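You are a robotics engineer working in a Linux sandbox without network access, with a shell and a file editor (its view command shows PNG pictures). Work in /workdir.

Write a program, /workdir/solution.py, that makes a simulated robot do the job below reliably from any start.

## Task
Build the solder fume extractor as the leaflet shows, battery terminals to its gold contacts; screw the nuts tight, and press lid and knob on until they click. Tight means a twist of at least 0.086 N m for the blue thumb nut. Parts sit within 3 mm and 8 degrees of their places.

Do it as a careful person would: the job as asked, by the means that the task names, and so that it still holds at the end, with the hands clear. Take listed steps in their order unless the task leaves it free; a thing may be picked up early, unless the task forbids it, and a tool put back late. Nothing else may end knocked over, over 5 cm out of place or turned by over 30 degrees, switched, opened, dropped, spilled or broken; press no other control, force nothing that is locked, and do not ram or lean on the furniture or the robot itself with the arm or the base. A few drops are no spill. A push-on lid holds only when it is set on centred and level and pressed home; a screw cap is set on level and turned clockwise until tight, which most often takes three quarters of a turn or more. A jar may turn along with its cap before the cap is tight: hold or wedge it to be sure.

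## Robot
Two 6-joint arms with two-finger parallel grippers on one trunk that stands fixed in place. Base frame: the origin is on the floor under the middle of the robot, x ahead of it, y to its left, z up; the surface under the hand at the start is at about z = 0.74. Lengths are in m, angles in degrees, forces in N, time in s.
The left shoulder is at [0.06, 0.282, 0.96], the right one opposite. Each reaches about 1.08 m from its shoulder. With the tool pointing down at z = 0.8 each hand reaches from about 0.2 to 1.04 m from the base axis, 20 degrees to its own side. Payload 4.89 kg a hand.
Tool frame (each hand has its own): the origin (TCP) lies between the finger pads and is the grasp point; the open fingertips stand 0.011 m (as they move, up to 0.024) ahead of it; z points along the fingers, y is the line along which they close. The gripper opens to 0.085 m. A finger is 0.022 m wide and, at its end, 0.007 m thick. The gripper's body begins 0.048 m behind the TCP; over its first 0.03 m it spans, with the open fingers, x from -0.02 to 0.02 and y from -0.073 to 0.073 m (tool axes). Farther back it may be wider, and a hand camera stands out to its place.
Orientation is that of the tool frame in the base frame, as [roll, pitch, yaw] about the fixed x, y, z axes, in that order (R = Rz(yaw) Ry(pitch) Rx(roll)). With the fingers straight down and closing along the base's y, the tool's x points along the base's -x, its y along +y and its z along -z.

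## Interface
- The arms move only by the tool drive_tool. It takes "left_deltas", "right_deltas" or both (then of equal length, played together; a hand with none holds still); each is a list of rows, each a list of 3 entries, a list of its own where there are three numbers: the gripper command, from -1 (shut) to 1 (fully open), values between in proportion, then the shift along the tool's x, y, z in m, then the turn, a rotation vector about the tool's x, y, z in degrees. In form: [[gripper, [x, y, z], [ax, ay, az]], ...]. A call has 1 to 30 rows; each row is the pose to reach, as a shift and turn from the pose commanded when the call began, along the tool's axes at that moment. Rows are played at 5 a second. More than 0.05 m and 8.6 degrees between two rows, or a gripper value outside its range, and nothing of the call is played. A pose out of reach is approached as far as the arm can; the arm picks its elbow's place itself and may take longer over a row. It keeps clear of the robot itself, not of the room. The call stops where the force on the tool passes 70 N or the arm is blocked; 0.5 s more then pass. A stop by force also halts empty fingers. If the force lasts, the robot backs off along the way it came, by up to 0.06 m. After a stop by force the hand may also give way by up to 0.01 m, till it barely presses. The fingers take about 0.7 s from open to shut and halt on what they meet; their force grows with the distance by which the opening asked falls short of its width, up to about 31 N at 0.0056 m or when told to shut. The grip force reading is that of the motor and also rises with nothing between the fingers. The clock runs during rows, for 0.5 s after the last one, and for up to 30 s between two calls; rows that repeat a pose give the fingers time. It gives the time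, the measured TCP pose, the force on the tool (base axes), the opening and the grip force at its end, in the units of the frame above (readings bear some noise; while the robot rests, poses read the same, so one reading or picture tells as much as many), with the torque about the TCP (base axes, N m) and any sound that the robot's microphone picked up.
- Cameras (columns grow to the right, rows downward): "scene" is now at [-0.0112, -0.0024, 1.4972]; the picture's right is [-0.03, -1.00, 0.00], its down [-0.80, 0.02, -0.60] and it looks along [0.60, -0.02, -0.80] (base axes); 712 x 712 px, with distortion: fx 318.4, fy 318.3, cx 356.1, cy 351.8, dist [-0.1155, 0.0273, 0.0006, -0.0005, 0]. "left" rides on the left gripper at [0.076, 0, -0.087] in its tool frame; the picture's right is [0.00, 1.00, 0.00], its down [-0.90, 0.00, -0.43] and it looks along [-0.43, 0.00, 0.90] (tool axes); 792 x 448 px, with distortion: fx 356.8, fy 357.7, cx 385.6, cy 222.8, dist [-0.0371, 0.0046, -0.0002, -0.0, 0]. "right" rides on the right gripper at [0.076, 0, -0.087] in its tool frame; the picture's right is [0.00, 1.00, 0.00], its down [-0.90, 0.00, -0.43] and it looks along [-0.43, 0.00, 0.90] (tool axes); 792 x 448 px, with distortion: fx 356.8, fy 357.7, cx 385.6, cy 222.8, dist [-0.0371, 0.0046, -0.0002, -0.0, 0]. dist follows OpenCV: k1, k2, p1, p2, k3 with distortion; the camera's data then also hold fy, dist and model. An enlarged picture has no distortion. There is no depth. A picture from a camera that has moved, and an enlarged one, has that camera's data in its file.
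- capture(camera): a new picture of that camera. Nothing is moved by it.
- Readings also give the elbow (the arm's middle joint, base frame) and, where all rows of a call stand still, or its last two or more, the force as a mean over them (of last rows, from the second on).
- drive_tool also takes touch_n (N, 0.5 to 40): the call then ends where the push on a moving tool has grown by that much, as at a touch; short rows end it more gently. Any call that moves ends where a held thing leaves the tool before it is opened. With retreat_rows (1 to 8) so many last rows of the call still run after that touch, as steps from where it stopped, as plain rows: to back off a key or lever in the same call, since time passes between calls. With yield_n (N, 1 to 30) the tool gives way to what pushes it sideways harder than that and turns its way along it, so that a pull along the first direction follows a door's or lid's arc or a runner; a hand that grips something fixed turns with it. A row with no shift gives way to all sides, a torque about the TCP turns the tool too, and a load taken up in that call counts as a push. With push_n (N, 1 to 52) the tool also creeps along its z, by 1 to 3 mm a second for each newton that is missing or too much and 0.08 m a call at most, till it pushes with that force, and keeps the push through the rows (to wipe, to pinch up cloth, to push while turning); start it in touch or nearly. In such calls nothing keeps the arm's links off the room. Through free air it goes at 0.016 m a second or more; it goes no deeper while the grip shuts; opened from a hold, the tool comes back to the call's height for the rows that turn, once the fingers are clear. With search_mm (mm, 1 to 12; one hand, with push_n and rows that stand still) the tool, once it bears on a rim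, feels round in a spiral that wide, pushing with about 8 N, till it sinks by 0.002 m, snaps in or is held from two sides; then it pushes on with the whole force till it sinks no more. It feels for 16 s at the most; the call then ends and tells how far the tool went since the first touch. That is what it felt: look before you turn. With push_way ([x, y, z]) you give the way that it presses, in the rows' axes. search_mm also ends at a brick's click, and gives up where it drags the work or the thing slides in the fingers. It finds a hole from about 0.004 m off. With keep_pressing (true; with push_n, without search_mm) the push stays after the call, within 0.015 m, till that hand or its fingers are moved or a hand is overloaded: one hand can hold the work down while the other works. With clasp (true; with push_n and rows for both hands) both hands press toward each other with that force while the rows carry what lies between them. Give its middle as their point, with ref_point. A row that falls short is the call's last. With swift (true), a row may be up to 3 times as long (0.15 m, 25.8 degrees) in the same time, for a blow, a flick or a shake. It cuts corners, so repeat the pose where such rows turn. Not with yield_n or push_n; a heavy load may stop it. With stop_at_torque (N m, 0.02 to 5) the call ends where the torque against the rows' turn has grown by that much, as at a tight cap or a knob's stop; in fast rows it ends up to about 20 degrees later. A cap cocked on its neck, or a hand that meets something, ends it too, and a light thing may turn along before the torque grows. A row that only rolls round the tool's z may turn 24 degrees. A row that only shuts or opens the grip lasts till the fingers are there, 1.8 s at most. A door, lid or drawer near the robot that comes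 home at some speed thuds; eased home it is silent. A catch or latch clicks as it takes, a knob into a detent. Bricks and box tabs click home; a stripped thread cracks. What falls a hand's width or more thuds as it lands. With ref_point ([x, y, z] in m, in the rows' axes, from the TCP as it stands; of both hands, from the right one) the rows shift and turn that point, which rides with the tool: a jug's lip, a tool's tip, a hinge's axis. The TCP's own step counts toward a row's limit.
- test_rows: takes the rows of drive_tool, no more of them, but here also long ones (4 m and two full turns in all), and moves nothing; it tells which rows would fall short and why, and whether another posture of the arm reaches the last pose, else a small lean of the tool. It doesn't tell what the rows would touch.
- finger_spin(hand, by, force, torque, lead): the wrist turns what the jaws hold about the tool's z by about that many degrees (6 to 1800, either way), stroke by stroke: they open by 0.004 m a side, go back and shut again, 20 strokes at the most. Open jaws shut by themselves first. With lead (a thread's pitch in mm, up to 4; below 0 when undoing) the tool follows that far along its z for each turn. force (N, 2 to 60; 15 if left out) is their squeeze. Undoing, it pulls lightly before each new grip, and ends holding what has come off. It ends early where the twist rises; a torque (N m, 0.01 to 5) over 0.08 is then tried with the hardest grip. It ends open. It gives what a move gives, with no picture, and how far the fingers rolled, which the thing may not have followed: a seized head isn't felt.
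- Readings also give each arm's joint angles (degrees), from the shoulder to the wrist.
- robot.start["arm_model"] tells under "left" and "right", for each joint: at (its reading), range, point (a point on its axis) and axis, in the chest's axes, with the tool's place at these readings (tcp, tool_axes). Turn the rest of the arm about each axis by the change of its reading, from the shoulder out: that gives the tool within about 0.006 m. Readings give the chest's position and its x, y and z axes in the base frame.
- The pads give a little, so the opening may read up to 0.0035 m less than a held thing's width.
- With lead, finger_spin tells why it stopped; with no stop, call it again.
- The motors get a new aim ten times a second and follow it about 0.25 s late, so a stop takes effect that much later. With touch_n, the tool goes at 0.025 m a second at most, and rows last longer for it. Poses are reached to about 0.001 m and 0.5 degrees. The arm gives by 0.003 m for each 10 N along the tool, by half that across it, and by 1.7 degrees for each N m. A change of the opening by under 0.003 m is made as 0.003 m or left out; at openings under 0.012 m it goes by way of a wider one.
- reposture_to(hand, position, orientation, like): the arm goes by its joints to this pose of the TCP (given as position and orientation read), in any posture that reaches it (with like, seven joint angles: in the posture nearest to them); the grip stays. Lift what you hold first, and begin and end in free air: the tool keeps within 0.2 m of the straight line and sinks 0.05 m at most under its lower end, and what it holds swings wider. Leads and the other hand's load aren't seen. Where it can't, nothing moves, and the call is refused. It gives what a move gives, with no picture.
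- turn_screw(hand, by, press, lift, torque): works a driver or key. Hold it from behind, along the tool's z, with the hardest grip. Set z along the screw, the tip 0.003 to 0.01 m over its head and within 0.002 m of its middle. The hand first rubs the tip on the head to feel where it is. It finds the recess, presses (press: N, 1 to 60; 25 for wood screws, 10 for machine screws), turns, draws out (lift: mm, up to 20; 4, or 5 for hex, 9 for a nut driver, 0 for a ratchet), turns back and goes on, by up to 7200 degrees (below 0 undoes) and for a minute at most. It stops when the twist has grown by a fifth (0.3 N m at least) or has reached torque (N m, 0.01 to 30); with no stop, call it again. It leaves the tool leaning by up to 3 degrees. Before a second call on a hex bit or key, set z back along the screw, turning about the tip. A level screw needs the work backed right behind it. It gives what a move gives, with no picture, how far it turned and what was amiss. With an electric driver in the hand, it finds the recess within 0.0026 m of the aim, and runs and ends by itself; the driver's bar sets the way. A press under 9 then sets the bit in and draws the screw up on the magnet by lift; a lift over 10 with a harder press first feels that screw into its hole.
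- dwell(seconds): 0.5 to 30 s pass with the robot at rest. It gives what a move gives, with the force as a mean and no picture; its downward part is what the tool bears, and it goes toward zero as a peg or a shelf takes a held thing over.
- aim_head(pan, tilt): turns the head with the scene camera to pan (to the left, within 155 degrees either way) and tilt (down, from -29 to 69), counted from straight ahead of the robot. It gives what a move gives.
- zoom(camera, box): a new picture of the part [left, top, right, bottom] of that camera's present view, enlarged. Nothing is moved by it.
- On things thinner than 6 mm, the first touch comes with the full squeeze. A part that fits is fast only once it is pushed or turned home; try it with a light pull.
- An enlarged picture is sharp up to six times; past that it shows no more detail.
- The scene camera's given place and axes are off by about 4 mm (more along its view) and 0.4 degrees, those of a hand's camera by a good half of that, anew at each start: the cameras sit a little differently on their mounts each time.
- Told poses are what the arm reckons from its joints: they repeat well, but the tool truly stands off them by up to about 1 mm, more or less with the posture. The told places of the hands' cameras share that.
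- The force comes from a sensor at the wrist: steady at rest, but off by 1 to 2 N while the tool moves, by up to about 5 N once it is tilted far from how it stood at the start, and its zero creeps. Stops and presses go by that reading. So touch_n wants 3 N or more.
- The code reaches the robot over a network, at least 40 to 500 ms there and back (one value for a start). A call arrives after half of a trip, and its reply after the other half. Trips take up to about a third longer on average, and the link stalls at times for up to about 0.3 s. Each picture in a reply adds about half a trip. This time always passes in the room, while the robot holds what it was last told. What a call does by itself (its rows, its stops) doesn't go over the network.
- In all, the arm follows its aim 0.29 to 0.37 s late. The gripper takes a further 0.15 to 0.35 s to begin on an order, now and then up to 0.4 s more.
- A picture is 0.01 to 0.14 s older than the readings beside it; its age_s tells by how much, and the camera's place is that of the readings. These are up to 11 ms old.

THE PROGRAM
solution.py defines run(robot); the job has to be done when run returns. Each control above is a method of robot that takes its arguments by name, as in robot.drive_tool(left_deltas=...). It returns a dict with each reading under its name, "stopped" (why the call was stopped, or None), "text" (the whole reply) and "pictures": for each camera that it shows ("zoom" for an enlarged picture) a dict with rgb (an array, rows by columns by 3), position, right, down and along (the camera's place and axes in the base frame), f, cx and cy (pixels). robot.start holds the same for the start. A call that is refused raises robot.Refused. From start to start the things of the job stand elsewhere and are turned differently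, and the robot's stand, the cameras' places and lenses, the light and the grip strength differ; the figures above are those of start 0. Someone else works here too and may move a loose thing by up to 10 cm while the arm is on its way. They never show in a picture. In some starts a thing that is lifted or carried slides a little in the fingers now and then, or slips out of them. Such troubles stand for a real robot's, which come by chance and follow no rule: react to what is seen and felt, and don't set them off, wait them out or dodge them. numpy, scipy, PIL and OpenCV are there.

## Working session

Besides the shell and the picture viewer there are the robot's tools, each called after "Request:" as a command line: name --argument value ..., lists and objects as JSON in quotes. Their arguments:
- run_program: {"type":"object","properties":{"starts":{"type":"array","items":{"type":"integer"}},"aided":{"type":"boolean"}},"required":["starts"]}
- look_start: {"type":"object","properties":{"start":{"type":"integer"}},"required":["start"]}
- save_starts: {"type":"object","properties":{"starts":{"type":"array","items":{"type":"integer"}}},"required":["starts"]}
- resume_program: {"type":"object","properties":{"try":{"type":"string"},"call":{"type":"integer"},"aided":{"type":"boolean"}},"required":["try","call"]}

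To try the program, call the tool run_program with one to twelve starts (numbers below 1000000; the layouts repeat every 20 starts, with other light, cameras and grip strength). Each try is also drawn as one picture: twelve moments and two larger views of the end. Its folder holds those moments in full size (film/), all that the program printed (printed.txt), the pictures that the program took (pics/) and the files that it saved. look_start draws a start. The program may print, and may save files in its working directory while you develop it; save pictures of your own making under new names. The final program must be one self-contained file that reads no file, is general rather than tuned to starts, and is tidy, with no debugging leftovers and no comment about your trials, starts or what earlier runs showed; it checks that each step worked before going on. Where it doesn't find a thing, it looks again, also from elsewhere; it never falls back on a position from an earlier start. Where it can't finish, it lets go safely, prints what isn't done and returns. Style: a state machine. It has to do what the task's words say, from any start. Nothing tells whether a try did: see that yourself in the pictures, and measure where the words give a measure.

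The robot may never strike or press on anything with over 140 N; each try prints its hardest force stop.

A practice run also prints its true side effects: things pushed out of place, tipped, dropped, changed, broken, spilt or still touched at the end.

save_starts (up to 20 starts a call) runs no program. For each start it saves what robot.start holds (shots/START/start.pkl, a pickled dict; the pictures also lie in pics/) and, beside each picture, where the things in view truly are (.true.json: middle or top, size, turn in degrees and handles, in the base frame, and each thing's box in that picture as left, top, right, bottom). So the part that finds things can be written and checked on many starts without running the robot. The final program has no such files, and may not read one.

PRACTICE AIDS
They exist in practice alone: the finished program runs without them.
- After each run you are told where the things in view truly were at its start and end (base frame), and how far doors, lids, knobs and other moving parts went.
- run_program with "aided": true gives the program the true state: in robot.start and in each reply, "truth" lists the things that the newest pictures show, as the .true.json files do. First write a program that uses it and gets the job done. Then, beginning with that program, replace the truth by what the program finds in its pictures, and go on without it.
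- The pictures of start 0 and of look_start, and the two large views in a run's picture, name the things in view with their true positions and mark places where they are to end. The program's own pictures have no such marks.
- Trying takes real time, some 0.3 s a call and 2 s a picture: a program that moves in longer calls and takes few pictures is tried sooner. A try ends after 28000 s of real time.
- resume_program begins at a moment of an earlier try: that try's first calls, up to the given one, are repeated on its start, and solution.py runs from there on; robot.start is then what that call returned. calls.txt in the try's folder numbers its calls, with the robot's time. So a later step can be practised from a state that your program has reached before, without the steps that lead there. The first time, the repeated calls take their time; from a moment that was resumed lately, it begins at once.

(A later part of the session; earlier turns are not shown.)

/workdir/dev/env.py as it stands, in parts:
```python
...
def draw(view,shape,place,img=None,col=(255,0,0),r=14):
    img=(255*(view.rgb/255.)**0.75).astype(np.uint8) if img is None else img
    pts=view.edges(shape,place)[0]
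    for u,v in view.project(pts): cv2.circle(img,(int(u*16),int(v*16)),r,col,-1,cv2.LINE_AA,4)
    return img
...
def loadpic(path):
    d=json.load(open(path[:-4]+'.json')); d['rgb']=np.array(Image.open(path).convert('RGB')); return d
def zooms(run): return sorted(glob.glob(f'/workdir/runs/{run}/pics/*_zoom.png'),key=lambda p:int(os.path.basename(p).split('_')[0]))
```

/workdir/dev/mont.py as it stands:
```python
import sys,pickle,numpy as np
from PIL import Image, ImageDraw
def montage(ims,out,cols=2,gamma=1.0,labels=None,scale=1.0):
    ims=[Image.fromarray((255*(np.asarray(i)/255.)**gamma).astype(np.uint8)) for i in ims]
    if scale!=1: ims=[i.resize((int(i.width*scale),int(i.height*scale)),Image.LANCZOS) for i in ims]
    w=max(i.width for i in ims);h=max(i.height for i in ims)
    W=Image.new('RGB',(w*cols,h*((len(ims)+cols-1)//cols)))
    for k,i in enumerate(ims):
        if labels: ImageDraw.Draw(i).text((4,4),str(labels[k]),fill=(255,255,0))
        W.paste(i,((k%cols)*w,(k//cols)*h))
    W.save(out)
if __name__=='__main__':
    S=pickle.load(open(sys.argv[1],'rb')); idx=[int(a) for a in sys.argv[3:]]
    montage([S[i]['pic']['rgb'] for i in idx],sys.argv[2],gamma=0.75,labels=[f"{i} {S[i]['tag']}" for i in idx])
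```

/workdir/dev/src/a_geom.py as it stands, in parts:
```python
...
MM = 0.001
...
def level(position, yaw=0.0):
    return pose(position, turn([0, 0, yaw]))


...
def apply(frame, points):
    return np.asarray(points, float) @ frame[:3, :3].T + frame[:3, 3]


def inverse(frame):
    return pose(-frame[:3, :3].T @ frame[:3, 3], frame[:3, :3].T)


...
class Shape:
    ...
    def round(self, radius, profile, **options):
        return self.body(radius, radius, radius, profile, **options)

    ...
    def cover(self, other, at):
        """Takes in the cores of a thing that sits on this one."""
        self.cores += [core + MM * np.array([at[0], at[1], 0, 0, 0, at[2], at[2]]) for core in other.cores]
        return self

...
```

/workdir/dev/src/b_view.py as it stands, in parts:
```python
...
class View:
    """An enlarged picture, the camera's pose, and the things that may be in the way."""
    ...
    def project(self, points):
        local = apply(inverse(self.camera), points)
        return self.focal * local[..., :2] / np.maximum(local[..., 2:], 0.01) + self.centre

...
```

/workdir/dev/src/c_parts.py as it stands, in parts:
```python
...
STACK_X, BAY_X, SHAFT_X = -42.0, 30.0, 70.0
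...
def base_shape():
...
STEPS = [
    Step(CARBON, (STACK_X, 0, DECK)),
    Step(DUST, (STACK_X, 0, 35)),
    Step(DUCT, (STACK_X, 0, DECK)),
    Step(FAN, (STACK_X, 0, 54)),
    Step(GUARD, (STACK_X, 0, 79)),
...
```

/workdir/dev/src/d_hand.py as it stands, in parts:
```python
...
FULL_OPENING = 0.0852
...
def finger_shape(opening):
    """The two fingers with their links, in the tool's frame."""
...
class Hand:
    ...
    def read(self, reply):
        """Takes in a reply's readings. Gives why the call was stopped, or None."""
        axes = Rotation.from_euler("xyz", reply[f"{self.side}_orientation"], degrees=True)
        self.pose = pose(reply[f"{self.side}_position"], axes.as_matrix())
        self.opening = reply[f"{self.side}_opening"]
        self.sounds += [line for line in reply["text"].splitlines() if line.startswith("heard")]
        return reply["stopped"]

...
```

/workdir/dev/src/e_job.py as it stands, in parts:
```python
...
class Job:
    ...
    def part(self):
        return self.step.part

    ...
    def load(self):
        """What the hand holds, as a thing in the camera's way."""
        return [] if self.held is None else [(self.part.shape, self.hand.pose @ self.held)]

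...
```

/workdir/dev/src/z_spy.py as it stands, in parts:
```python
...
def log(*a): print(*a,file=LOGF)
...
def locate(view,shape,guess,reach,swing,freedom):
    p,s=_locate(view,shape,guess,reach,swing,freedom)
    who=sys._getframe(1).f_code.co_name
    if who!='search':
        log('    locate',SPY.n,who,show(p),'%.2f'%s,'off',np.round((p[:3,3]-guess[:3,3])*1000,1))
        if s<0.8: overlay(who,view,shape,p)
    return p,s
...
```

```bash
cd /workdir; awk '/^APPROACH battery/ && !s {s=1} s' runs/010_start32/log.txt | cut -c1-170 | tail -n +76 | grep -v "     #" | head -120; ls runs/010_start32/pics | head -5;  ls runs/010_start32/pics | wc -l; head -30 runs/010_start32/calls.txt | cut -c1-150
```

```text
  !! Trouble("it doesn't go on")
RECOVER battery call 458 t 1473 real 1721
CARRY battery call 459 t 1476 real 1723
    locate 461 see_base [641.5 -16.5 737.4] [-0.   0.  88.9] 0.76 off [ 1.  -3.7  0.6]
ALIGN battery call 461 t 1477 real 1725
    locate 464 see_held [643.2  12.2 775.7] [-0.   0.1 89. ] 0.99 off [-0.   0.1 -0.1]
    locate 465 see_base [640.3 -12.9 736.7] [-0.   0.  88.4] 0.92 off [-1.2  3.6 -0.7]
    locate 467 see_held [641.1  17.  774.5] [-0.1  0.1 88.5] 1.00 off [ 0.1 -0.1  0.2]
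    locate 468 see_base [642.7 -13.3 737.1] [-0.   0.  90.2] 0.83 off [ 2.3 -0.4  0.4]
    held [-0.45 -0.28 30.51] tilt 0.5
INSERT battery call 468 t 1488 real 1736
  !! Trouble("it doesn't go on")
RECOVER battery call 478 t 1514 real 1787
CARRY battery call 479 t 1517 real 1788
    locate 481 see_base [641.3 -17.2 737.4] [-0.   0.  89.1] 0.77 off [-1.4 -3.9  0.3]
ALIGN battery call 481 t 1518 real 1790
    locate 484 see_held [642.3  13.4 775.1] [ 0.2 -0.3 89. ] 1.00 off [-0.1  0.1 -0.2]
    locate 485 see_base [640.4 -13.8 737.4] [-0.   0.  88.8] 0.90 off [-1.   3.3 -0. ]
    held [-0.57 -0.22 30.72] tilt 0.5
INSERT battery call 485 t 1526 real 1797
RELEASE battery call 491 t 1538 real 1815
VERIFY battery call 492 t 1540 real 1817
    locate 494 see_base [641.4 -15.1 737.5] [-0.   0.  89.2] 0.78 off [ 1.  -1.1 -0.1]
    locate 495 verify [640.6  14.3 761.5] [ 0.9 -0.6 89.1] 1.00 off [-1.2 -0.7  2. ]
    locate 495 verify [640.6  14.3 761.5] [ 0.7 -0.7 89.1] 1.00 off [-1.2 -0.7 -2. ]
    locate 495 verify [641.2  12.9 766.1] [-0.4 -0.5 89.2] 0.70 off [-0.6 -2.1 -2.4]
APPROACH battery lid call 495 t 1543 real 1821
    search 497 battery lid [('1.00', '[ 609.5 -276.2  742.9] [ 0.  -0.  88.8]'), ('1.00', '[ 609.5 -276.2  742.9] [  0.    0.  -91.2]')]
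MEASURE battery lid call 497 t 1549 real 1825
    locate 499 measure [ 608.6 -275.7  743.2] [ 0. -0. 89.] 1.00 off [-0.9  0.4  0.3]
    locate 499 measure [ 608.8 -275.4  742.5] [ 0.  -0.  88.8] 1.00 off [-0.8 -1.1  3.6]
GRASP battery lid call 499 t 1555 real 1829
   TRUTH 504 battery lid [0.608, -0.276, 0.785] -91.0 tilt 0
CARRY battery lid call 504 t 1565 real 1834
    locate 506 see_base [641.4 -18.1 737.3] [-0.   0.  89.1] 0.79 off [ 0.  -3.  -0.2]
ALIGN battery lid call 506 t 1569 real 1838
   TRUTH 508 battery lid [0.641, 0.013, 0.786] -91.0 tilt 0
    locate 509 see_held [642.4  13.2 775.3] [-0.   0.  89.4] 1.00 off [-0.2  1.2  0.5]
    locate 510 see_base [641.2 -19.8 742.7] [-0.   0.  89.3] 0.94 off [-0.2 -1.7  5.4]
    held [-1.44  0.09 28.23] tilt 0.3
INSERT battery lid call 510 t 1576 real 1844
   TRUTH 516 battery lid [0.641, 0.009, 0.781] -91.0 tilt 0
PRESS battery lid call 516 t 1587 real 1861
   TRUTH 518 battery lid [0.641, 0.013, 0.773] -91.0 tilt 3
RELEASE battery lid call 518 t 1594 real 1874
VERIFY battery lid call 519 t 1596 real 1878
  !! Trouble("the right hand didn't arrive: out of reach")
RECOVER battery lid call 520 t 1599 real 1879
SURVEY battery lid call 522 t 1603 real 1881
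   base [651.3 -63.  738.7] [  -0.     0.  -179.4] [('battery lid', array([650.,   9.]), 89), ('speed knob', array([ 605., -341.]), 0)]
APPROACH battery lid call 529 t 1609 real 1903
    search 531 battery lid [('1.00', '[641.   12.8 762. ] [ -0.   -0.  -90.6]'), ('1.00', '[641.   12.8 762. ] [-0.   0.  89.4]')]
MEASURE battery lid call 531 t 1631 real 1911
    locate 533 measure [640.2  13.3 762.1] [ -0.   -0.  -90.5] 0.91 off [-0.8  0.5  0.1]
    locate 533 measure [640.3  13.5 761.7] [ -0.   -0.  -90.6] 0.87 off [-0.7 -1.1  3.7]
GRASP battery lid call 533 t 1636 real 1915
CARRY battery lid call 537 t 1645 real 1923
    locate 539 see_base [665.9 -51.8 735.6] [  0.   -0.  179.8] 0.39 off [14.5 11.2 -3. ]
  !! Trouble("the base isn't where it was")
RECOVER battery lid call 539 t 1650 real 1927
SURVEY battery lid call 540 t 1652 real 1929
   base [644.1 -20.4 736.9] [-0.  -0.  88.7] [('speed knob', array([ 605., -341.]), 0)]
CARRY battery lid call 547 t 1658 real 1954
    locate 549 see_base [639.9 -20.3 737.5] [-0. -0. 90.] 0.65 off [-4.2  0.1  0.6]
ALIGN battery lid call 549 t 1679 real 1967
  !! Trouble('it met something above its seat')
RECOVER battery lid call 551 t 1686 real 1973
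CARRY battery lid call 552 t 1689 real 1975
    locate 554 see_base [640.3 -16.8 739.4] [-0.  -0.  89.2] 0.87 off [0.4 3.5 1.9]
ALIGN battery lid call 554 t 1695 real 1981
    locate 557 see_held [641.3  11.1 777.1] [-0.  -0.  89.1] 1.00 off [-0.5 -1.3 -0.5]
    locate 558 see_base [640.2 -17.6 739.7] [-0.  -0.  89.2] 0.85 off [-0.1 -0.8  0.3]
    held [-1.28 -0.43 29.21] tilt 0.2
INSERT battery lid call 558 t 1702 real 1988
PRESS battery lid call 564 t 1712 real 1995
RELEASE battery lid call 565 t 1716 real 2003
VERIFY battery lid call 566 t 1718 real 2006
  !! Trouble("the left hand didn't arrive: out of reach")
RECOVER battery lid call 567 t 1721 real 2007
SURVEY battery lid call 569 t 1724 real 2009
   base [645.1 -20.9 741.9] [ 0.  -0.  93.2] [('speed knob', array([ 605., -341.]), 0)]
SCOUT battery lid call 576 t 1730 real 2033
  !! Trouble("it isn't in sight")
RECOVER battery lid call 602 t 1815 real 2083
SURVEY battery lid call 604 t 1821 real 2086
   base [645.2 -20.8 741.7] [ 0.  -0.  93.2] [('speed knob', array([ 605., -341.]), 0)]
SCOUT battery lid call 611 t 1825 real 2109
  !! Trouble("it isn't in sight")
RECOVER battery lid call 637 t 1910 real 2162
SURVEY battery lid call 639 t 1916 real 2165
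   base [648.9 -20.4 739.4] [ 0.  -0.  94.5] [('speed knob', array([ 605., -341.]), 0)]
SCOUT battery lid call 646 t 1920 real 2191
  !! Trouble("it isn't in sight")
RECOVER battery lid call 672 t 2009 real 2252
SURVEY battery lid call 674 t 2015 real 2254
   base [645.2 -20.7 741.6] [ 0.  -0.  93.1] [('speed knob', array([ 605., -341.]), 0)]
SCOUT battery lid call 681 t 2018 real 2278
  !! Trouble("it isn't in sight")
RECOVER battery lid call 707 t 2103 real 2332
SURVEY battery lid call 709 t 2110 real 2335
   base [651.1 -61.9 738.8] [  -0.     0.  -179.5] [('battery lid', array([650.,  10.]), 88), ('speed knob', array([ 605., -341.]), 0)]
APPROACH battery lid call 716 t 2113 real 2359
    search 718 battery lid [('1.00', '[641.   13.4 762. ] [-0.   0.  89.2]'), ('1.00', '[641.   13.4 762. ] [ -0.   -0.  -90.8]')]
MEASURE battery lid call 718 t 2137 real 2370
    locate 720 measure [640.1  13.9 761.6] [-0.   0.  89.3] 0.93 off [-0.9  0.6 -0.4]
    locate 720 measure [640.1  13.9 761.6] [-0.   0.  89.3] 0.93 off [-1.  -1.3  3.6]
GRASP battery lid call 720 t 2143 real 2374
CARRY battery lid call 724 t 2152 real 2382
    locate 726 see_base [664.9 -49.2 739.2] [  -0.     0.  -176.8] 0.34 off [13.8 12.8  0.4]
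  !! Trouble("the base isn't where it was")
FINISH battery lid call 726 t 2156 real 2387
END 2 left; t 2162.2 real 2392
000_left.json
000_left.png
000_right.json
000_right.png
000_scene.json
440
1 1.2 s dwell
2 1.5 s capture
3 3.0 s dwell
4 3.4 s capture
5 6.6 s drive_tool
6 9.6 s drive_tool
7 11.0 s aim_head
8 11.3 s capture
9 11.8 s zoom
10 12.3 s zoom
11 12.9 s zoom
12 13.4 s zoom
13 48.4 s drive_tool
14 48.7 s zoom
15 52.5 s drive_tool
16 52.8 s zoom
17 58.3 s drive_tool
18 58.6 s zoom
19 62.4 s drive_tool
20 62.7 s zoom
21 65.1 s drive_tool
22 65.5 s zoom
23 69.9 s drive_tool
24 70.3 s zoom
25 74.4 s drive_tool
26 74.7 s zoom
27 76.5 s drive_tool
28 79.0 s drive_tool
29 81.0 s drive_tool
30 83.0 s drive_tool
```

View /workdir/runs/010_start32/f441_see_base.jpg

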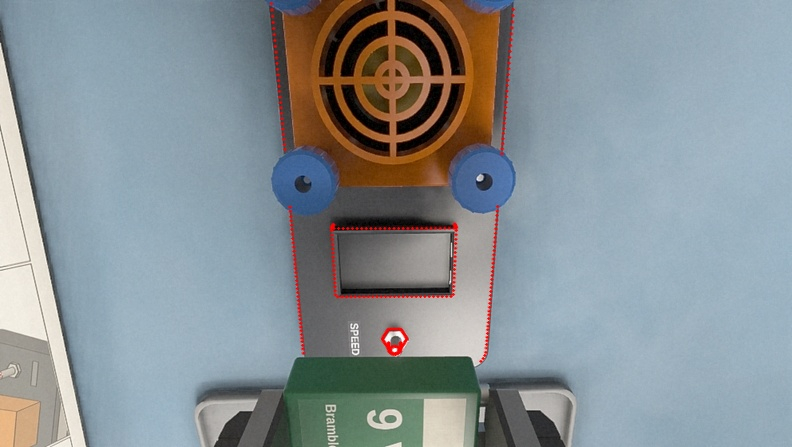

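```bash
cd /workdir; grep -n -B12 -A3 "out of reach" runs/010_start32/log.txt | cut -c1-330; sed -n 515,523p runs/010_start32/calls.txt; ls runs/010_start32/film; cat dev/env.py
```

```text
464-    locate 509 see_held [642.4  13.2 775.3] [-0.   0.  89.4] 1.00 off [-0.2  1.2  0.5]
465-    locate 510 see_base [641.2 -19.8 742.7] [-0.   0.  89.3] 0.94 off [-0.2 -1.7  5.4]
466-    held [-1.44  0.09 28.23] tilt 0.3
467-INSERT battery lid call 510 t 1576 real 1844
468-   TRUTH 516 battery lid [0.641, 0.009, 0.781] -91.0 tilt 0
469-     # 516 1586.8 right {'touch_n': 4} [0.6415, 0.0093, 0.798] [-179.8, -0.1, -90.8] F [0.6, 0.1, 0.7] 0.0583 z 32.4 ['stopped in row 8 (right hand): the force on the tool changed by as much as was asked; the commanded pose now l']
470-PRESS battery lid call 516 t 1587 real 1861
471-     # 517 1590.2 right {'push_n': 27} [0.6414, 0.0092, 0.7971] [-179.8, 0.4, -90.9] F [-7.0, -2.9, 27.1] 0.0583 z 26.9 []
472-   TRUTH 518 battery lid [0.641, 0.013, 0.773] -91.0 tilt 3
473-     # 518 1593.6 right {'push_n': 36} [0.6407, 0.0119, 0.7841] [-179.8, -0.2, -90.7] F [-9.1, 5.7, 26.8] 0.0583 z 26.0 ['heard: snap']
474-RELEASE battery lid call 518 t 1594 real 1874
475-VERIFY battery lid call 519 t 1596 real 1878
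476:  !! Trouble("the right hand didn't arrive: out of reach")
477-RECOVER battery lid call 520 t 1599 real 1879
478-SURVEY battery lid call 522 t 1603 real 1881
479-   base [651.3 -63.  738.7] [  -0.     0.  -179.4] [('battery lid', array([650.,   9.]), 89), ('speed knob', array([ 605., -341.]), 0)]
--
501-    locate 554 see_base [640.3 -16.8 739.4] [-0.  -0.  89.2] 0.87 off [0.4 3.5 1.9]
502-ALIGN battery lid call 554 t 1695 real 1981
503-     # 556 1702.3 left {'touch_n': 4} [0.6407, 0.0133, 0.8061] [179.9, 0.0, 89.2] F [-1.4, -1.1, 1.7] 0.0589 z 133.6 []
504-    locate 557 see_held [641.3  11.1 777.1] [-0.  -0.  89.1] 1.00 off [-0.5 -1.3 -0.5]
505-    locate 558 see_base [640.2 -17.6 739.7] [-0.  -0.  89.2] 0.85 off [-0.1 -0.8  0.3]
506-    held [-1.28 -0.43 29.21] tilt 0.2
507-INSERT battery lid call 558 t 1702 real 1988
508-     # 564 1712.4 left {'touch_n': 4} [0.6406, 0.0137, 0.7984] [179.6, 0.0, 89.3] F [-1.1, -0.4, 2.4] 0.0589 z 32.0 ['stopped in row 6 (left hand): the force on the tool changed by as much as was asked; the commanded pose now li']
509-PRESS battery lid call 564 t 1712 real 1995
510-     # 565 1715.8 left {'push_n': 27} [0.6402, 0.0145, 0.7901] [180.0, -0.2, 89.4] F [-10.0, 6.9, 26.5] 0.0589 z 29.4 ['heard: snap']
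511-RELEASE battery lid call 565 t 1716 real 2003
512-VERIFY battery lid call 566 t 1718 real 2006
513:  !! Trouble("the left hand didn't arrive: out of reach")
514-RECOVER battery lid call 567 t 1721 real 2007
515-SURVEY battery lid call 569 t 1724 real 2009
516-   base [645.1 -20.9 741.9] [ 0.  -0.  93.2] [('speed knob', array([ 605., -341.]), 0)]
515 1584.1 s drive_tool
516 1586.8 s drive_tool
517 1590.2 s drive_tool
518 1593.6 s drive_tool
519 1596.3 s drive_tool
520 1598.9 s drive_tool
521 1600.9 s drive_tool
522 1602.9 s drive_tool
523 1607.5 s drive_tool
00_0s.png
01_70s.png
02_121s.png
03_201s.png
04_281s.png
05_396s.png
06_800s.png
07_1196s.png
08_1476s.png
09_1659s.png
10_1920s.png
11_2162s.png
import sys,pickle,glob,time,os,json
from PIL import Image
for f in ('a_geom','b_view','c_parts','d_hand'):
    exec(compile(open(f'/workdir/dev/src/{f}.py').read(),f'/workdir/dev/src/{f}.py','exec'))
from mont import montage
TRUE={'base':'extractor base','carbon filter':'carbon filter','dust filter':'dust filter','fan duct':'fan duct','fan':'extractor fan','finger guard':'finger guard','battery':'nine volt battery','battery lid':'battery lid','speed knob':'speed knob','thumb nut':'blue thumb nut'}
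def draw(view,shape,place,img=None,col=(255,0,0),r=14):
    img=(255*(view.rgb/255.)**0.75).astype(np.uint8) if img is None else img
    pts=view.edges(shape,place)[0]
    for u,v in view.project(pts): cv2.circle(img,(int(u*16),int(v*16)),r,col,-1,cv2.LINE_AA,4)
    return img
def show(p): return '%s %s'%(np.round(p[:3,3]*1000,1),np.round(turn_of(p[:3,:3]),1))
np.set_printoptions(suppress=True,linewidth=200)
def loadpic(path):
    d=json.load(open(path[:-4]+'.json')); d['rgb']=np.array(Image.open(path).convert('RGB')); return d
def zooms(run): return sorted(glob.glob(f'/workdir/runs/{run}/pics/*_zoom.png'),key=lambda p:int(os.path.basename(p).split('_')[0]))
```

View /workdir/runs/010_start32/film.png

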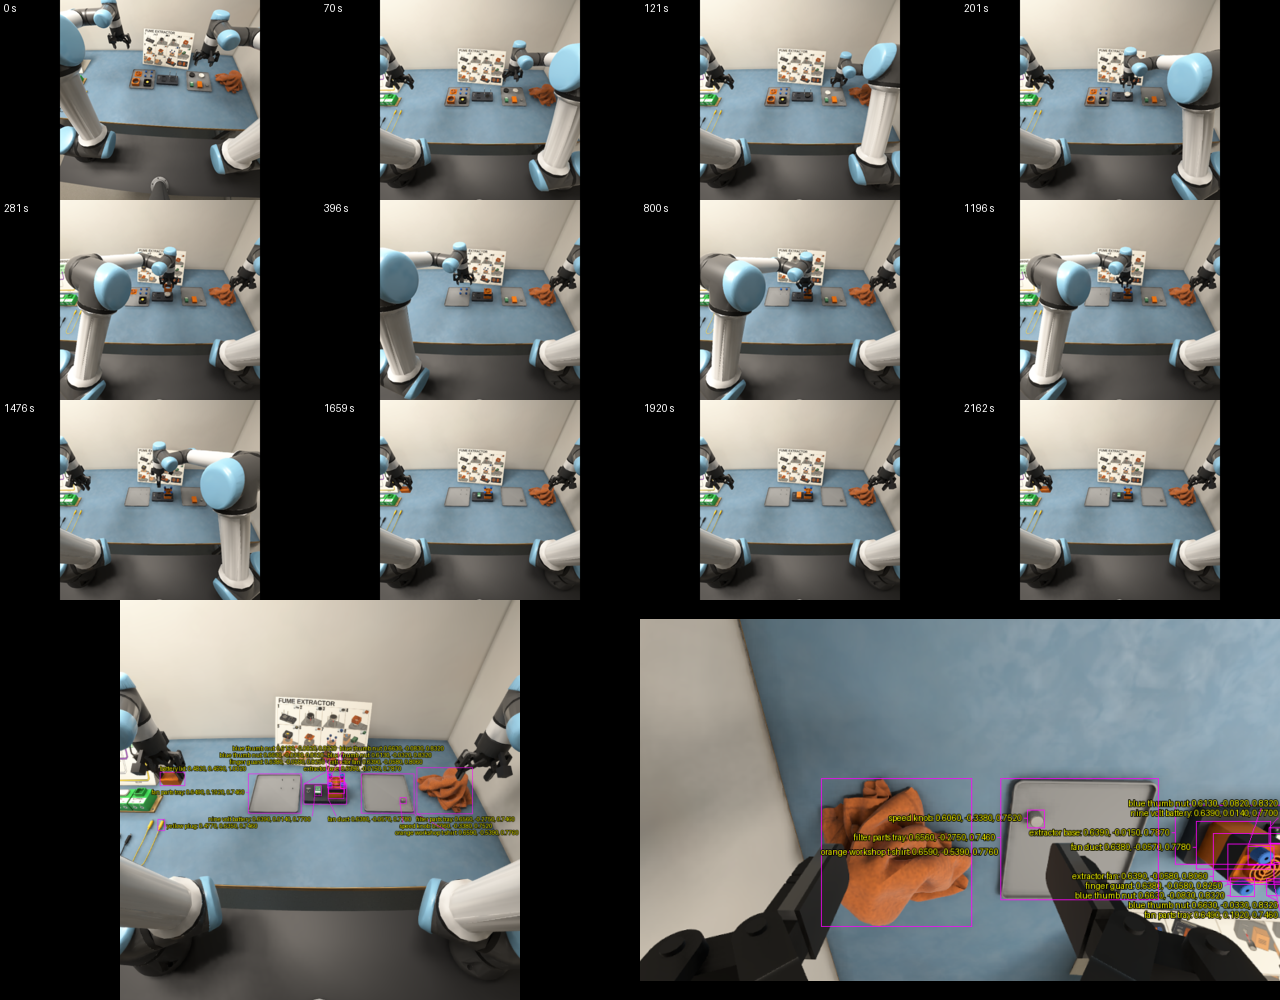

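```bash
cd /workdir/dev; ls ../runs/010_start32/pics | sed -n 200,230p | tr '\n' ' '; cat ../runs/010_start32/pics/$(ls ../runs/010_start32/pics | grep json | sed -n 100p); grep -c zoom ../runs/010_start32/calls.txt; cat mont.py; python3 - <<'E'
import pickle
s=pickle.load(open('/workdir/shots/0/start.pkl','rb'))
for j in s['arm_model']['left']['joints'] if isinstance(s['arm_model']['left'],dict) and 'joints' in s['arm_model']['left'] else [s['arm_model']['left']]: print(j)
E
```

```text
381_zoom.png 384_zoom.json 384_zoom.png 385_zoom.json 385_zoom.png 392_zoom.json 392_zoom.png 393_zoom.json 393_zoom.png 404_zoom.json 404_zoom.png 405_zoom.json 405_zoom.png 418_zoom.json 418_zoom.png 419_zoom.json 419_zoom.png 422_zoom.json 422_zoom.png 424_zoom.json 424_zoom.png 431_zoom.json 431_zoom.png 434_zoom.json 434_zoom.png 435_zoom.json 435_zoom.png 445_zoom.json 445_zoom.png 446_zoom.json 446_zoom.png {"position": [0.5882, -0.0307, 0.9964], "right": [0.0216, 0.9998, -0.0002], "down": [0.9012, -0.0193, 0.4329], "along": [0.4328, -0.0095, -0.9015], "f": 678.4, "cx": 320.6, "cy": 369.3, "age_s": 0.037}206
import sys,pickle,numpy as np
from PIL import Image, ImageDraw
def montage(ims,out,cols=2,gamma=1.0,labels=None,scale=1.0):
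    ims=[Image.fromarray((255*(np.asarray(i)/255.)**gamma).astype(np.uint8)) for i in ims]
    if scale!=1: ims=[i.resize((int(i.width*scale),int(i.height*scale)),Image.LANCZOS) for i in ims]
    w=max(i.width for i in ims);h=max(i.height for i in ims)
    W=Image.new('RGB',(w*cols,h*((len(ims)+cols-1)//cols)))
    for k,i in enumerate(ims):
        if labels: ImageDraw.Draw(i).text((4,4),str(labels[k]),fill=(255,255,0))
        W.paste(i,((k%cols)*w,(k//cols)*h))
    W.save(out)
if __name__=='__main__':
    S=pickle.load(open(sys.argv[1],'rb')); idx=[int(a) for a in sys.argv[3:]]
    montage([S[i]['pic']['rgb'] for i in idx],sys.argv[2],gamma=0.75,labels=[f"{i} {S[i]['tag']}" for i in idx])
{'at': [-0.06, 10.43, 0.0, 97.74, 108.19, 89.96, -0.06], 'range': [[-170.0, 170.0], [-95.0, 112.0], [0.0, 0.0], [2.0, 164.0], [-66.0, 273.0], [-170.0, 170.0], [-175.0, 175.0]], 'point': [[0.06, 0.42, 0.0], [0.0601, 0.282, 0.0], [0.0601, 0.282, 0.0], [0.1369, 0.4131, 0.418], [0.5094, 0.4134, 0.2957], [0.5095, 0.2864, 0.2957], [0.6095, 0.2865, 0.1958]], 'axis': [[0.0, 0.0, -1.0], [-0.001, 1.0, 0.0], [0.0, 0.0, 0.0], [-0.001, 1.0, 0.0], [0.001, -1.0, 0.0], [1.0, 0.001, 0.0003], [-0.0003, 0.0006, 1.0]], 'slides': [False, False, False, False, False, False, False], 'tcp': [0.6096, 0.2864, 0.0537], 'tool_axes': [[-1.0, 0.0001, -0.0003], [0.0001, 1.0, -0.0006], [0.0003, -0.0006, -1.0]]}
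```

```bash
cd /workdir/dev; cat >> env.py <<'E'

def runviews(run):
    """call number -> (picture path, snapshot before it)"""
    calls=[int(l.split()[0]) for l in open(f'/workdir/runs/{run}/calls.txt') if l.split()[-1]=='zoom']
    S={k:pickle.loads(v) for k,v in pickle.load(open(f'/workdir/runs/{run}/snaps.pkl','rb')).items()}
    out={}
    for c,p in zip(calls,zooms(run)):
        k=max(k for k in S if k<c); out[c]=(p,S[k])
    return out
def handview(p,S,opening=None,held=None):
    h=S['hands'][S['side']=='right']
    v=View(loadpic(p),h['mount_error']); tool=v.told@inverse(h['mount'])
    st=STEPS[len(STEPS)-S['todo']]
    op=(st.part.width*MM if S['d']['held'] is not None else (h['grip']+1)/2*FULL_OPENING)
    v.blockers.append((finger_shape(op),tool))
    if S['d']['held'] is not None: v.blockers.append((st.part.shape,tool@S['d']['held']))
    return v,tool
def assembly(S):
    sh=base_shape()
    for st in STEPS[:len(STEPS)-S['todo']]: sh.cover(st.part.shape,st.seat)
    return sh
E
cat > t_b1.py <<'E'
exec(open('env.py').read())
R=runviews('010_start32')
ims=[]
for c in (389,510,558,494):
    p,S=R[c]; v,tool=handview(p,S)
    ims.append(draw(v,assembly(S),level([.6407,-.0165 if c!=389 else -0.0135,.74],89),r=10))
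montage(ims,'v/a.png')
E
OMP_NUM_THREADS=1 python3 t_b1.py
```

```text
(no output)
```

View /workdir/dev/v/a.png

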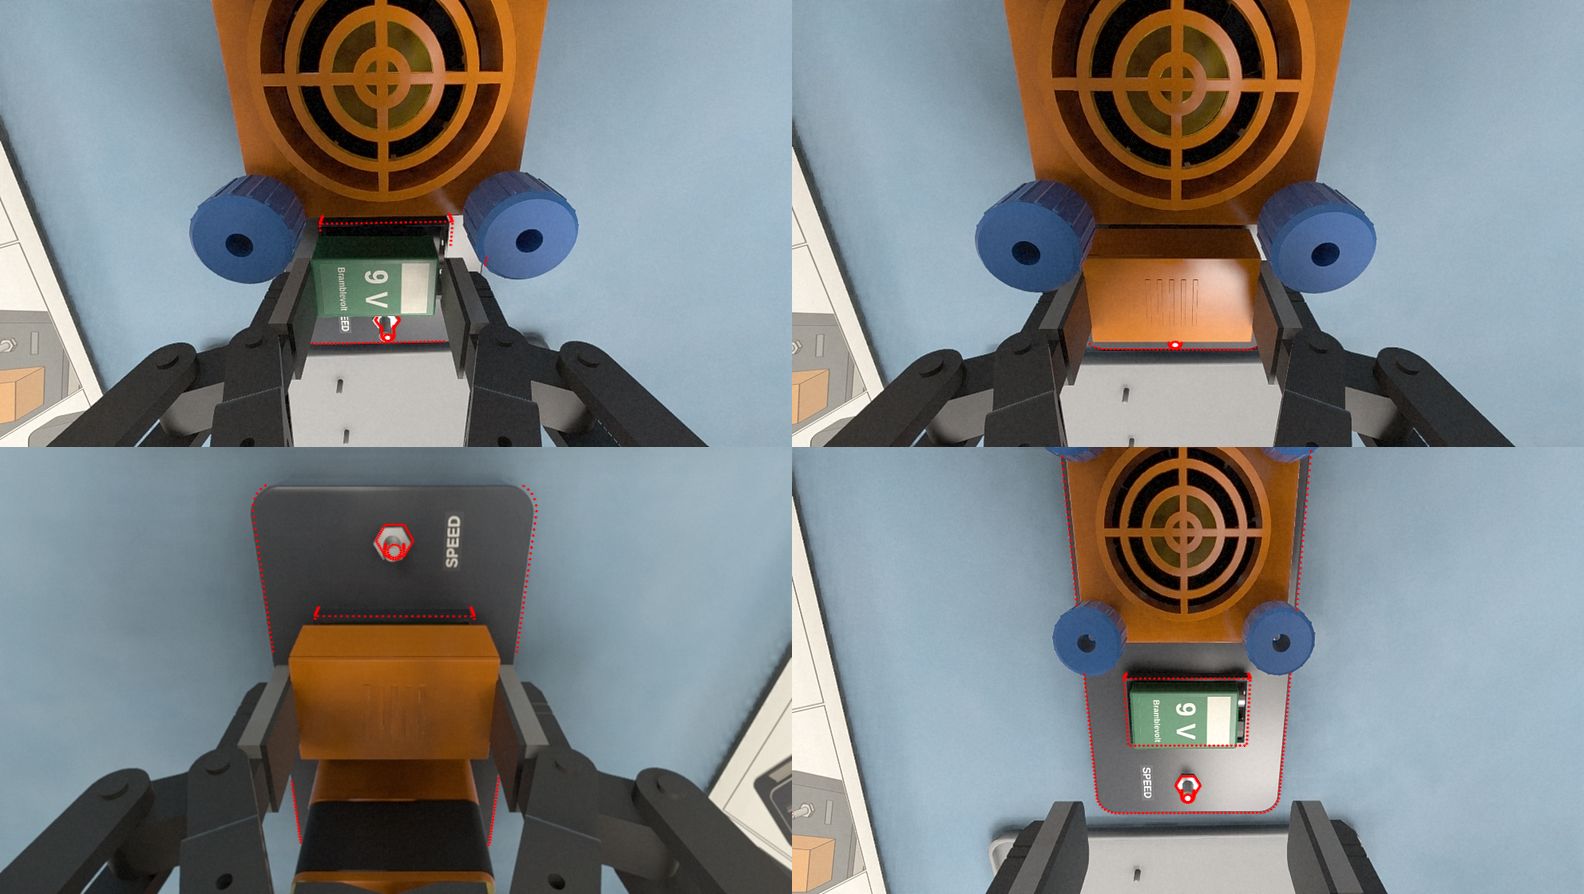

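```bash
cd /workdir; cat > solution.py <<'E'
def run(robot):
    def p(tag,r): print(tag,r['right_position'],r['right_orientation'],r['right_contact_force'],r['right_opening'],r['stopped'],[l for l in r['text'].split('\n') if not l.startswith(('left','right','chest','head','time'))])
    p('start',robot.start)
    p('dwell',robot.dwell(seconds=1))
    g=2*(0.0666)/0.0852-1
    p('open',robot.drive_tool(right_deltas=[[g,[0,0,0],[0,0,0]]]*3))
    p('up10',robot.drive_tool(right_deltas=[[g,[0,0,-0.01],[0,0,0]]]*3))
    p('up10',robot.drive_tool(right_deltas=[[g,[0,0,-0.01],[0,0,0]]]*3))
    p('up10',robot.drive_tool(right_deltas=[[g,[0,0,-0.01],[0,0,0]]]*3))
E
```

```text
(no output)
```

Request:
resume_program --try "010_start32" --call 518

```text
start 32: the program ran to its end; ended at 1603 s after 5 calls; force stops 0; side effects: none; picture: runs/011_start32/film.png
truly, at the start (base frame, m): extractor base middle [0.641, -0.014, 0.787], turned 89.0 degrees; carbon filter middle [0.715, -0.224, 0.752], turned -91.0 degrees; dust filter middle [0.713, -0.306, 0.751], turned -91.0 degrees; fan duct middle [0.597, 0.239, 0.76], turned -90.0 degrees; extractor fan middle [0.597, 0.145, 0.756], turned -90.0 degrees; finger guard middle [0.701, 0.239, 0.75], turned -90.0 degrees; nine volt battery middle [0.609, -0.212, 0.752], turned -91.0 degrees; battery lid middle [0.608, -0.276, 0.754], turned -91.0 degrees; speed knob middle [0.606, -0.338, 0.752], turned -91.0 degrees; blue thumb nut middle [0.672, 0.173, 0.754], turned -90.0 degrees; blue thumb nut middle [0.722, 0.173, 0.754], turned -90.0 degrees; blue thumb nut middle [0.672, 0.123, 0.754], turned -90.0 degrees; blue thumb nut middle [0.722, 0.123, 0.754], turned -90.0 degrees; filter parts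 tray middle [0.656, -0.275, 0.746], turned -91.0 degrees; fan parts tray middle [0.649, 0.192, 0.746], turned -90.0 degrees; orange workshop t-shirt middle [0.659, -0.539, 0.776], its own corners (two of the hem, then the upper outer ends) [[0.663, -0.458, 0.742], [0.682, -0.534, 0.741], [0.561, -0.555, 0.741], [0.732, -0.478, 0.743]], the middle of its top edge [0.607, -0.629, 0.742], 17% lying open
truly, at the end (base frame, m): extractor base middle [0.64, -0.017, 0.787], turned 89.0 degrees; dust filter middle [0.639, -0.058, 0.782], turned -78.0 degrees; fan duct middle [0.639, -0.059, 0.778], turned -91.0 degrees; extractor fan middle [0.639, -0.059, 0.806], turned -91.0 degrees; finger guard middle [0.639, -0.06, 0.825], turned -91.0 degrees; battery lid middle [0.64, 0.013, 0.773], turned -91.0 degrees; blue thumb nut middle [0.614, -0.034, 0.832], turned -127.0 degrees; blue thumb nut middle [0.664, -0.034, 0.832], turned -129.0 degrees; blue thumb nut middle [0.664, -0.084, 0.832], turned -123.0 degrees; blue thumb nut middle [0.614, -0.084, 0.832], turned -126.0 degrees; fan parts tray middle [0.649, 0.192, 0.746], turned -90.0 degrees; fume extractor leaflet middle [0.905, 0.001, 0.873], turned -97.0 degrees; filter parts tray middle [0.656, -0.275, 0.746], turned -91.0 degrees; yellow plug middle [0.477, 0.635, 0.746], turned -90.0 degrees
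start [0.6408, 0.012, 0.784] [-179.8, -0.2, -90.7] [-9.1, 5.7, 26.8] 0.0583 None ['heard: snap']
dwell [0.6403, 0.012, 0.7831] [-179.8, -0.1, -90.7] [-9.7, 5.8, 25.4] 0.0583 None []
open [0.6403, 0.0121, 0.7831] [-179.8, -0.4, -90.7] [0.4, -0.8, 0.5] 0.0664 None []
up10 [0.6413, 0.0084, 0.7809] [-179.8, -0.4, -90.7] [0.5, -0.3, 0.1] 0.0664 None []
up10 [0.6413, 0.0084, 0.7914] [-179.8, -0.4, -90.7] [0.3, -0.7, -0.4] 0.0664 None []
up10 [0.6412, 0.0082, 0.801] [-179.8, -0.4, -90.7] [0.4, -0.7, -0.3] 0.0664 None []
```

```bash
cd /workdir/dev; cat > t_b2.py <<'E'
exec(open('env.py').read())
R=runviews('010_start32')
# fit the bay's inner rim from empty-bay views
res=[]
ims=[]
for c in sorted(R):
    p,S=R[c]
    if S['state'] not in('calibrate',): continue
    v=View(loadpic(p)); 
    if S['d']['base'] is None: continue
    sh=base_shape()
    pl,s=locate(v,sh,S['d']['base'],0.02,4,(5,5,5,.5,.5,3))
    out=[]
    for axis,sg in ((0,-1),(0,1),(1,-1),(1,1)):
        t=np.linspace(-1,1,15)
        offs=np.arange(-4,1.5,0.1); prof=[]
        for o in offs:
            if axis==0: P=np.column_stack([BAY_X+sg*(15.75+o)+0*t,18*t,29.8+0*t])
            else: P=np.column_stack([BAY_X+10*t,sg*(26.85+o)+0*t,29.8+0*t])
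            px=v.project(apply(pl,P*MM)); prof.append(map_coordinates(v.tones.mean(2),[px[:,1],px[:,0]],order=1).mean())
        g=np.abs(np.gradient(np.log(prof)))
        pk=[(round(offs[i],1),round(g[i]*10,2)) for i in range(1,len(g)-1) if g[i]>=g[i-1] and g[i]>=g[i+1] and g[i]>0.008]
        out.append([(float(a),float(b)) for a,b in pk])
    print(c,round(s,2),out)
    q=v.project(apply(pl,MM*np.array([BAY_X,0,30]))).astype(int)
    ims.append(cv2.resize(v.rgb[max(q[1]-110,0):q[1]+110,max(q[0]-130,0):q[0]+130],None,fx=2,fy=2))
montage(ims[:6],'v/a.png',cols=3,gamma=0.6)
E
OMP_NUM_THREADS=1 python3 t_b2.py
```

```text
14 0.94 [[(-2.3, 0.30000001192092896), (0.1, 0.47999998927116394)], [(-2.0, 0.18000000715255737), (-1.2, 0.4099999964237213), (0.1, 0.20999999344348907)], [(-2.8, 0.5799999833106995), (-1.1, 0.1599999964237213)], [(-2.2, 0.09000000357627869), (-1.0, 0.23000000417232513), (0.1, 0.5699999928474426)]]
16 0.88 [[(0.3, 0.7599999904632568), (0.9, 0.6399999856948853)], [(-3.2, 0.5199999809265137), (-2.9, 0.5), (-1.5, 0.30000001192092896)], [(-3.8, 0.20000000298023224), (-2.4, 0.3100000023841858)], [(-1.9, 0.10999999940395355), (-0.8, 0.27000001072883606)]]
18 0.92 [[(-2.6, 0.30000001192092896), (0.1, 0.20000000298023224)], [(-1.3, 0.25), (0.1, 0.2800000011920929)], [(-3.7, 0.11999999731779099), (-2.3, 0.27000001072883606), (0.2, 0.10999999940395355)], [(-3.7, 0.10999999940395355), (-2.4, 0.23999999463558197), (-1.2, 0.10000000149011612), (0.1, 0.14000000059604645)]]
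20 0.97 [[(-1.1, 0.18000000715255737), (0.2, 0.9100000262260437)], [(-2.6, 0.7599999904632568), (-1.1, 0.3400000035762787), (0.0, 0.11999999731779099)], [(-2.7, 0.6100000143051147), (-1.1, 0.17000000178813934)], [(-2.3, 0.14000000059604645), (-2.0, 0.15000000596046448), (-1.0, 0.20999999344348907), (0.1, 0.6499999761581421)]]
22 0.96 [[(-1.9, 0.07999999821186066), (-1.1, 0.12999999523162842), (0.1, 0.7099999785423279)], [(-3.7, 0.30000001192092896), (-2.4, 0.6399999856948853), (-1.1, 0.3100000023841858), (0.0, 0.12999999523162842)], [(-2.8, 0.5799999833106995), (-1.1, 0.1599999964237213)], [(-2.2, 0.07999999821186066), (-1.0, 0.23000000417232513), (0.1, 0.6000000238418579)]]
84 0.7 [[(-2.4, 0.28999999165534973), (0.0, 0.3499999940395355)], [(-1.2, 0.3400000035762787), (0.1, 0.23000000417232513)], [(-2.7, 0.47999998927116394), (-1.1, 0.15000000596046448)], [(-2.3, 0.07999999821186066), (-1.9, 0.09000000357627869), (-1.4, 0.11999999731779099), (-0.1, 0.41999998688697815)]]
86 0.67 [[(0.9, 0.7300000190734863)], [(-3.1, 0.41999998688697815)], [(-3.9, 0.14000000059604645), (-2.2, 0.25)], [(-3.0, 0.07999999821186066), (-0.7, 0.1899999976158142)]]
88 0.79 [[(-2.6, 0.2800000011920929), (0.2, 0.17000000178813934)], [(-3.9, 0.10999999940395355), (-1.6, 0.27000001072883606), (0.2, 0.20999999344348907)], [(-3.9, 0.09000000357627869), (-2.3, 0.23999999463558197), (0.2, 0.10000000149011612)], [(-2.3, 0.17000000178813934), (0.2, 0.14000000059604645)]]
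90 0.5 [[(-1.6, 0.11999999731779099), (-0.2, 0.800000011920929)], [(-2.5, 0.6399999856948853), (-1.0, 0.28999999165534973)], [(-2.6, 0.5099999904632568), (-0.9, 0.1599999964237213)], [(-1.6, 0.2199999988079071), (-0.4, 0.5099999904632568)]]
92 0.68 [[(-1.5, 0.07999999821186066), (-0.1, 0.5600000023841858)], [(-3.6, 0.25), (-2.4, 0.550000011920929), (-1.1, 0.30000001192092896), (0.1, 0.10000000149011612)], [(-2.7, 0.5099999904632568), (-1.0, 0.11999999731779099)], [(-1.6, 0.15000000596046448), (-0.4, 0.4399999976158142)]]
```

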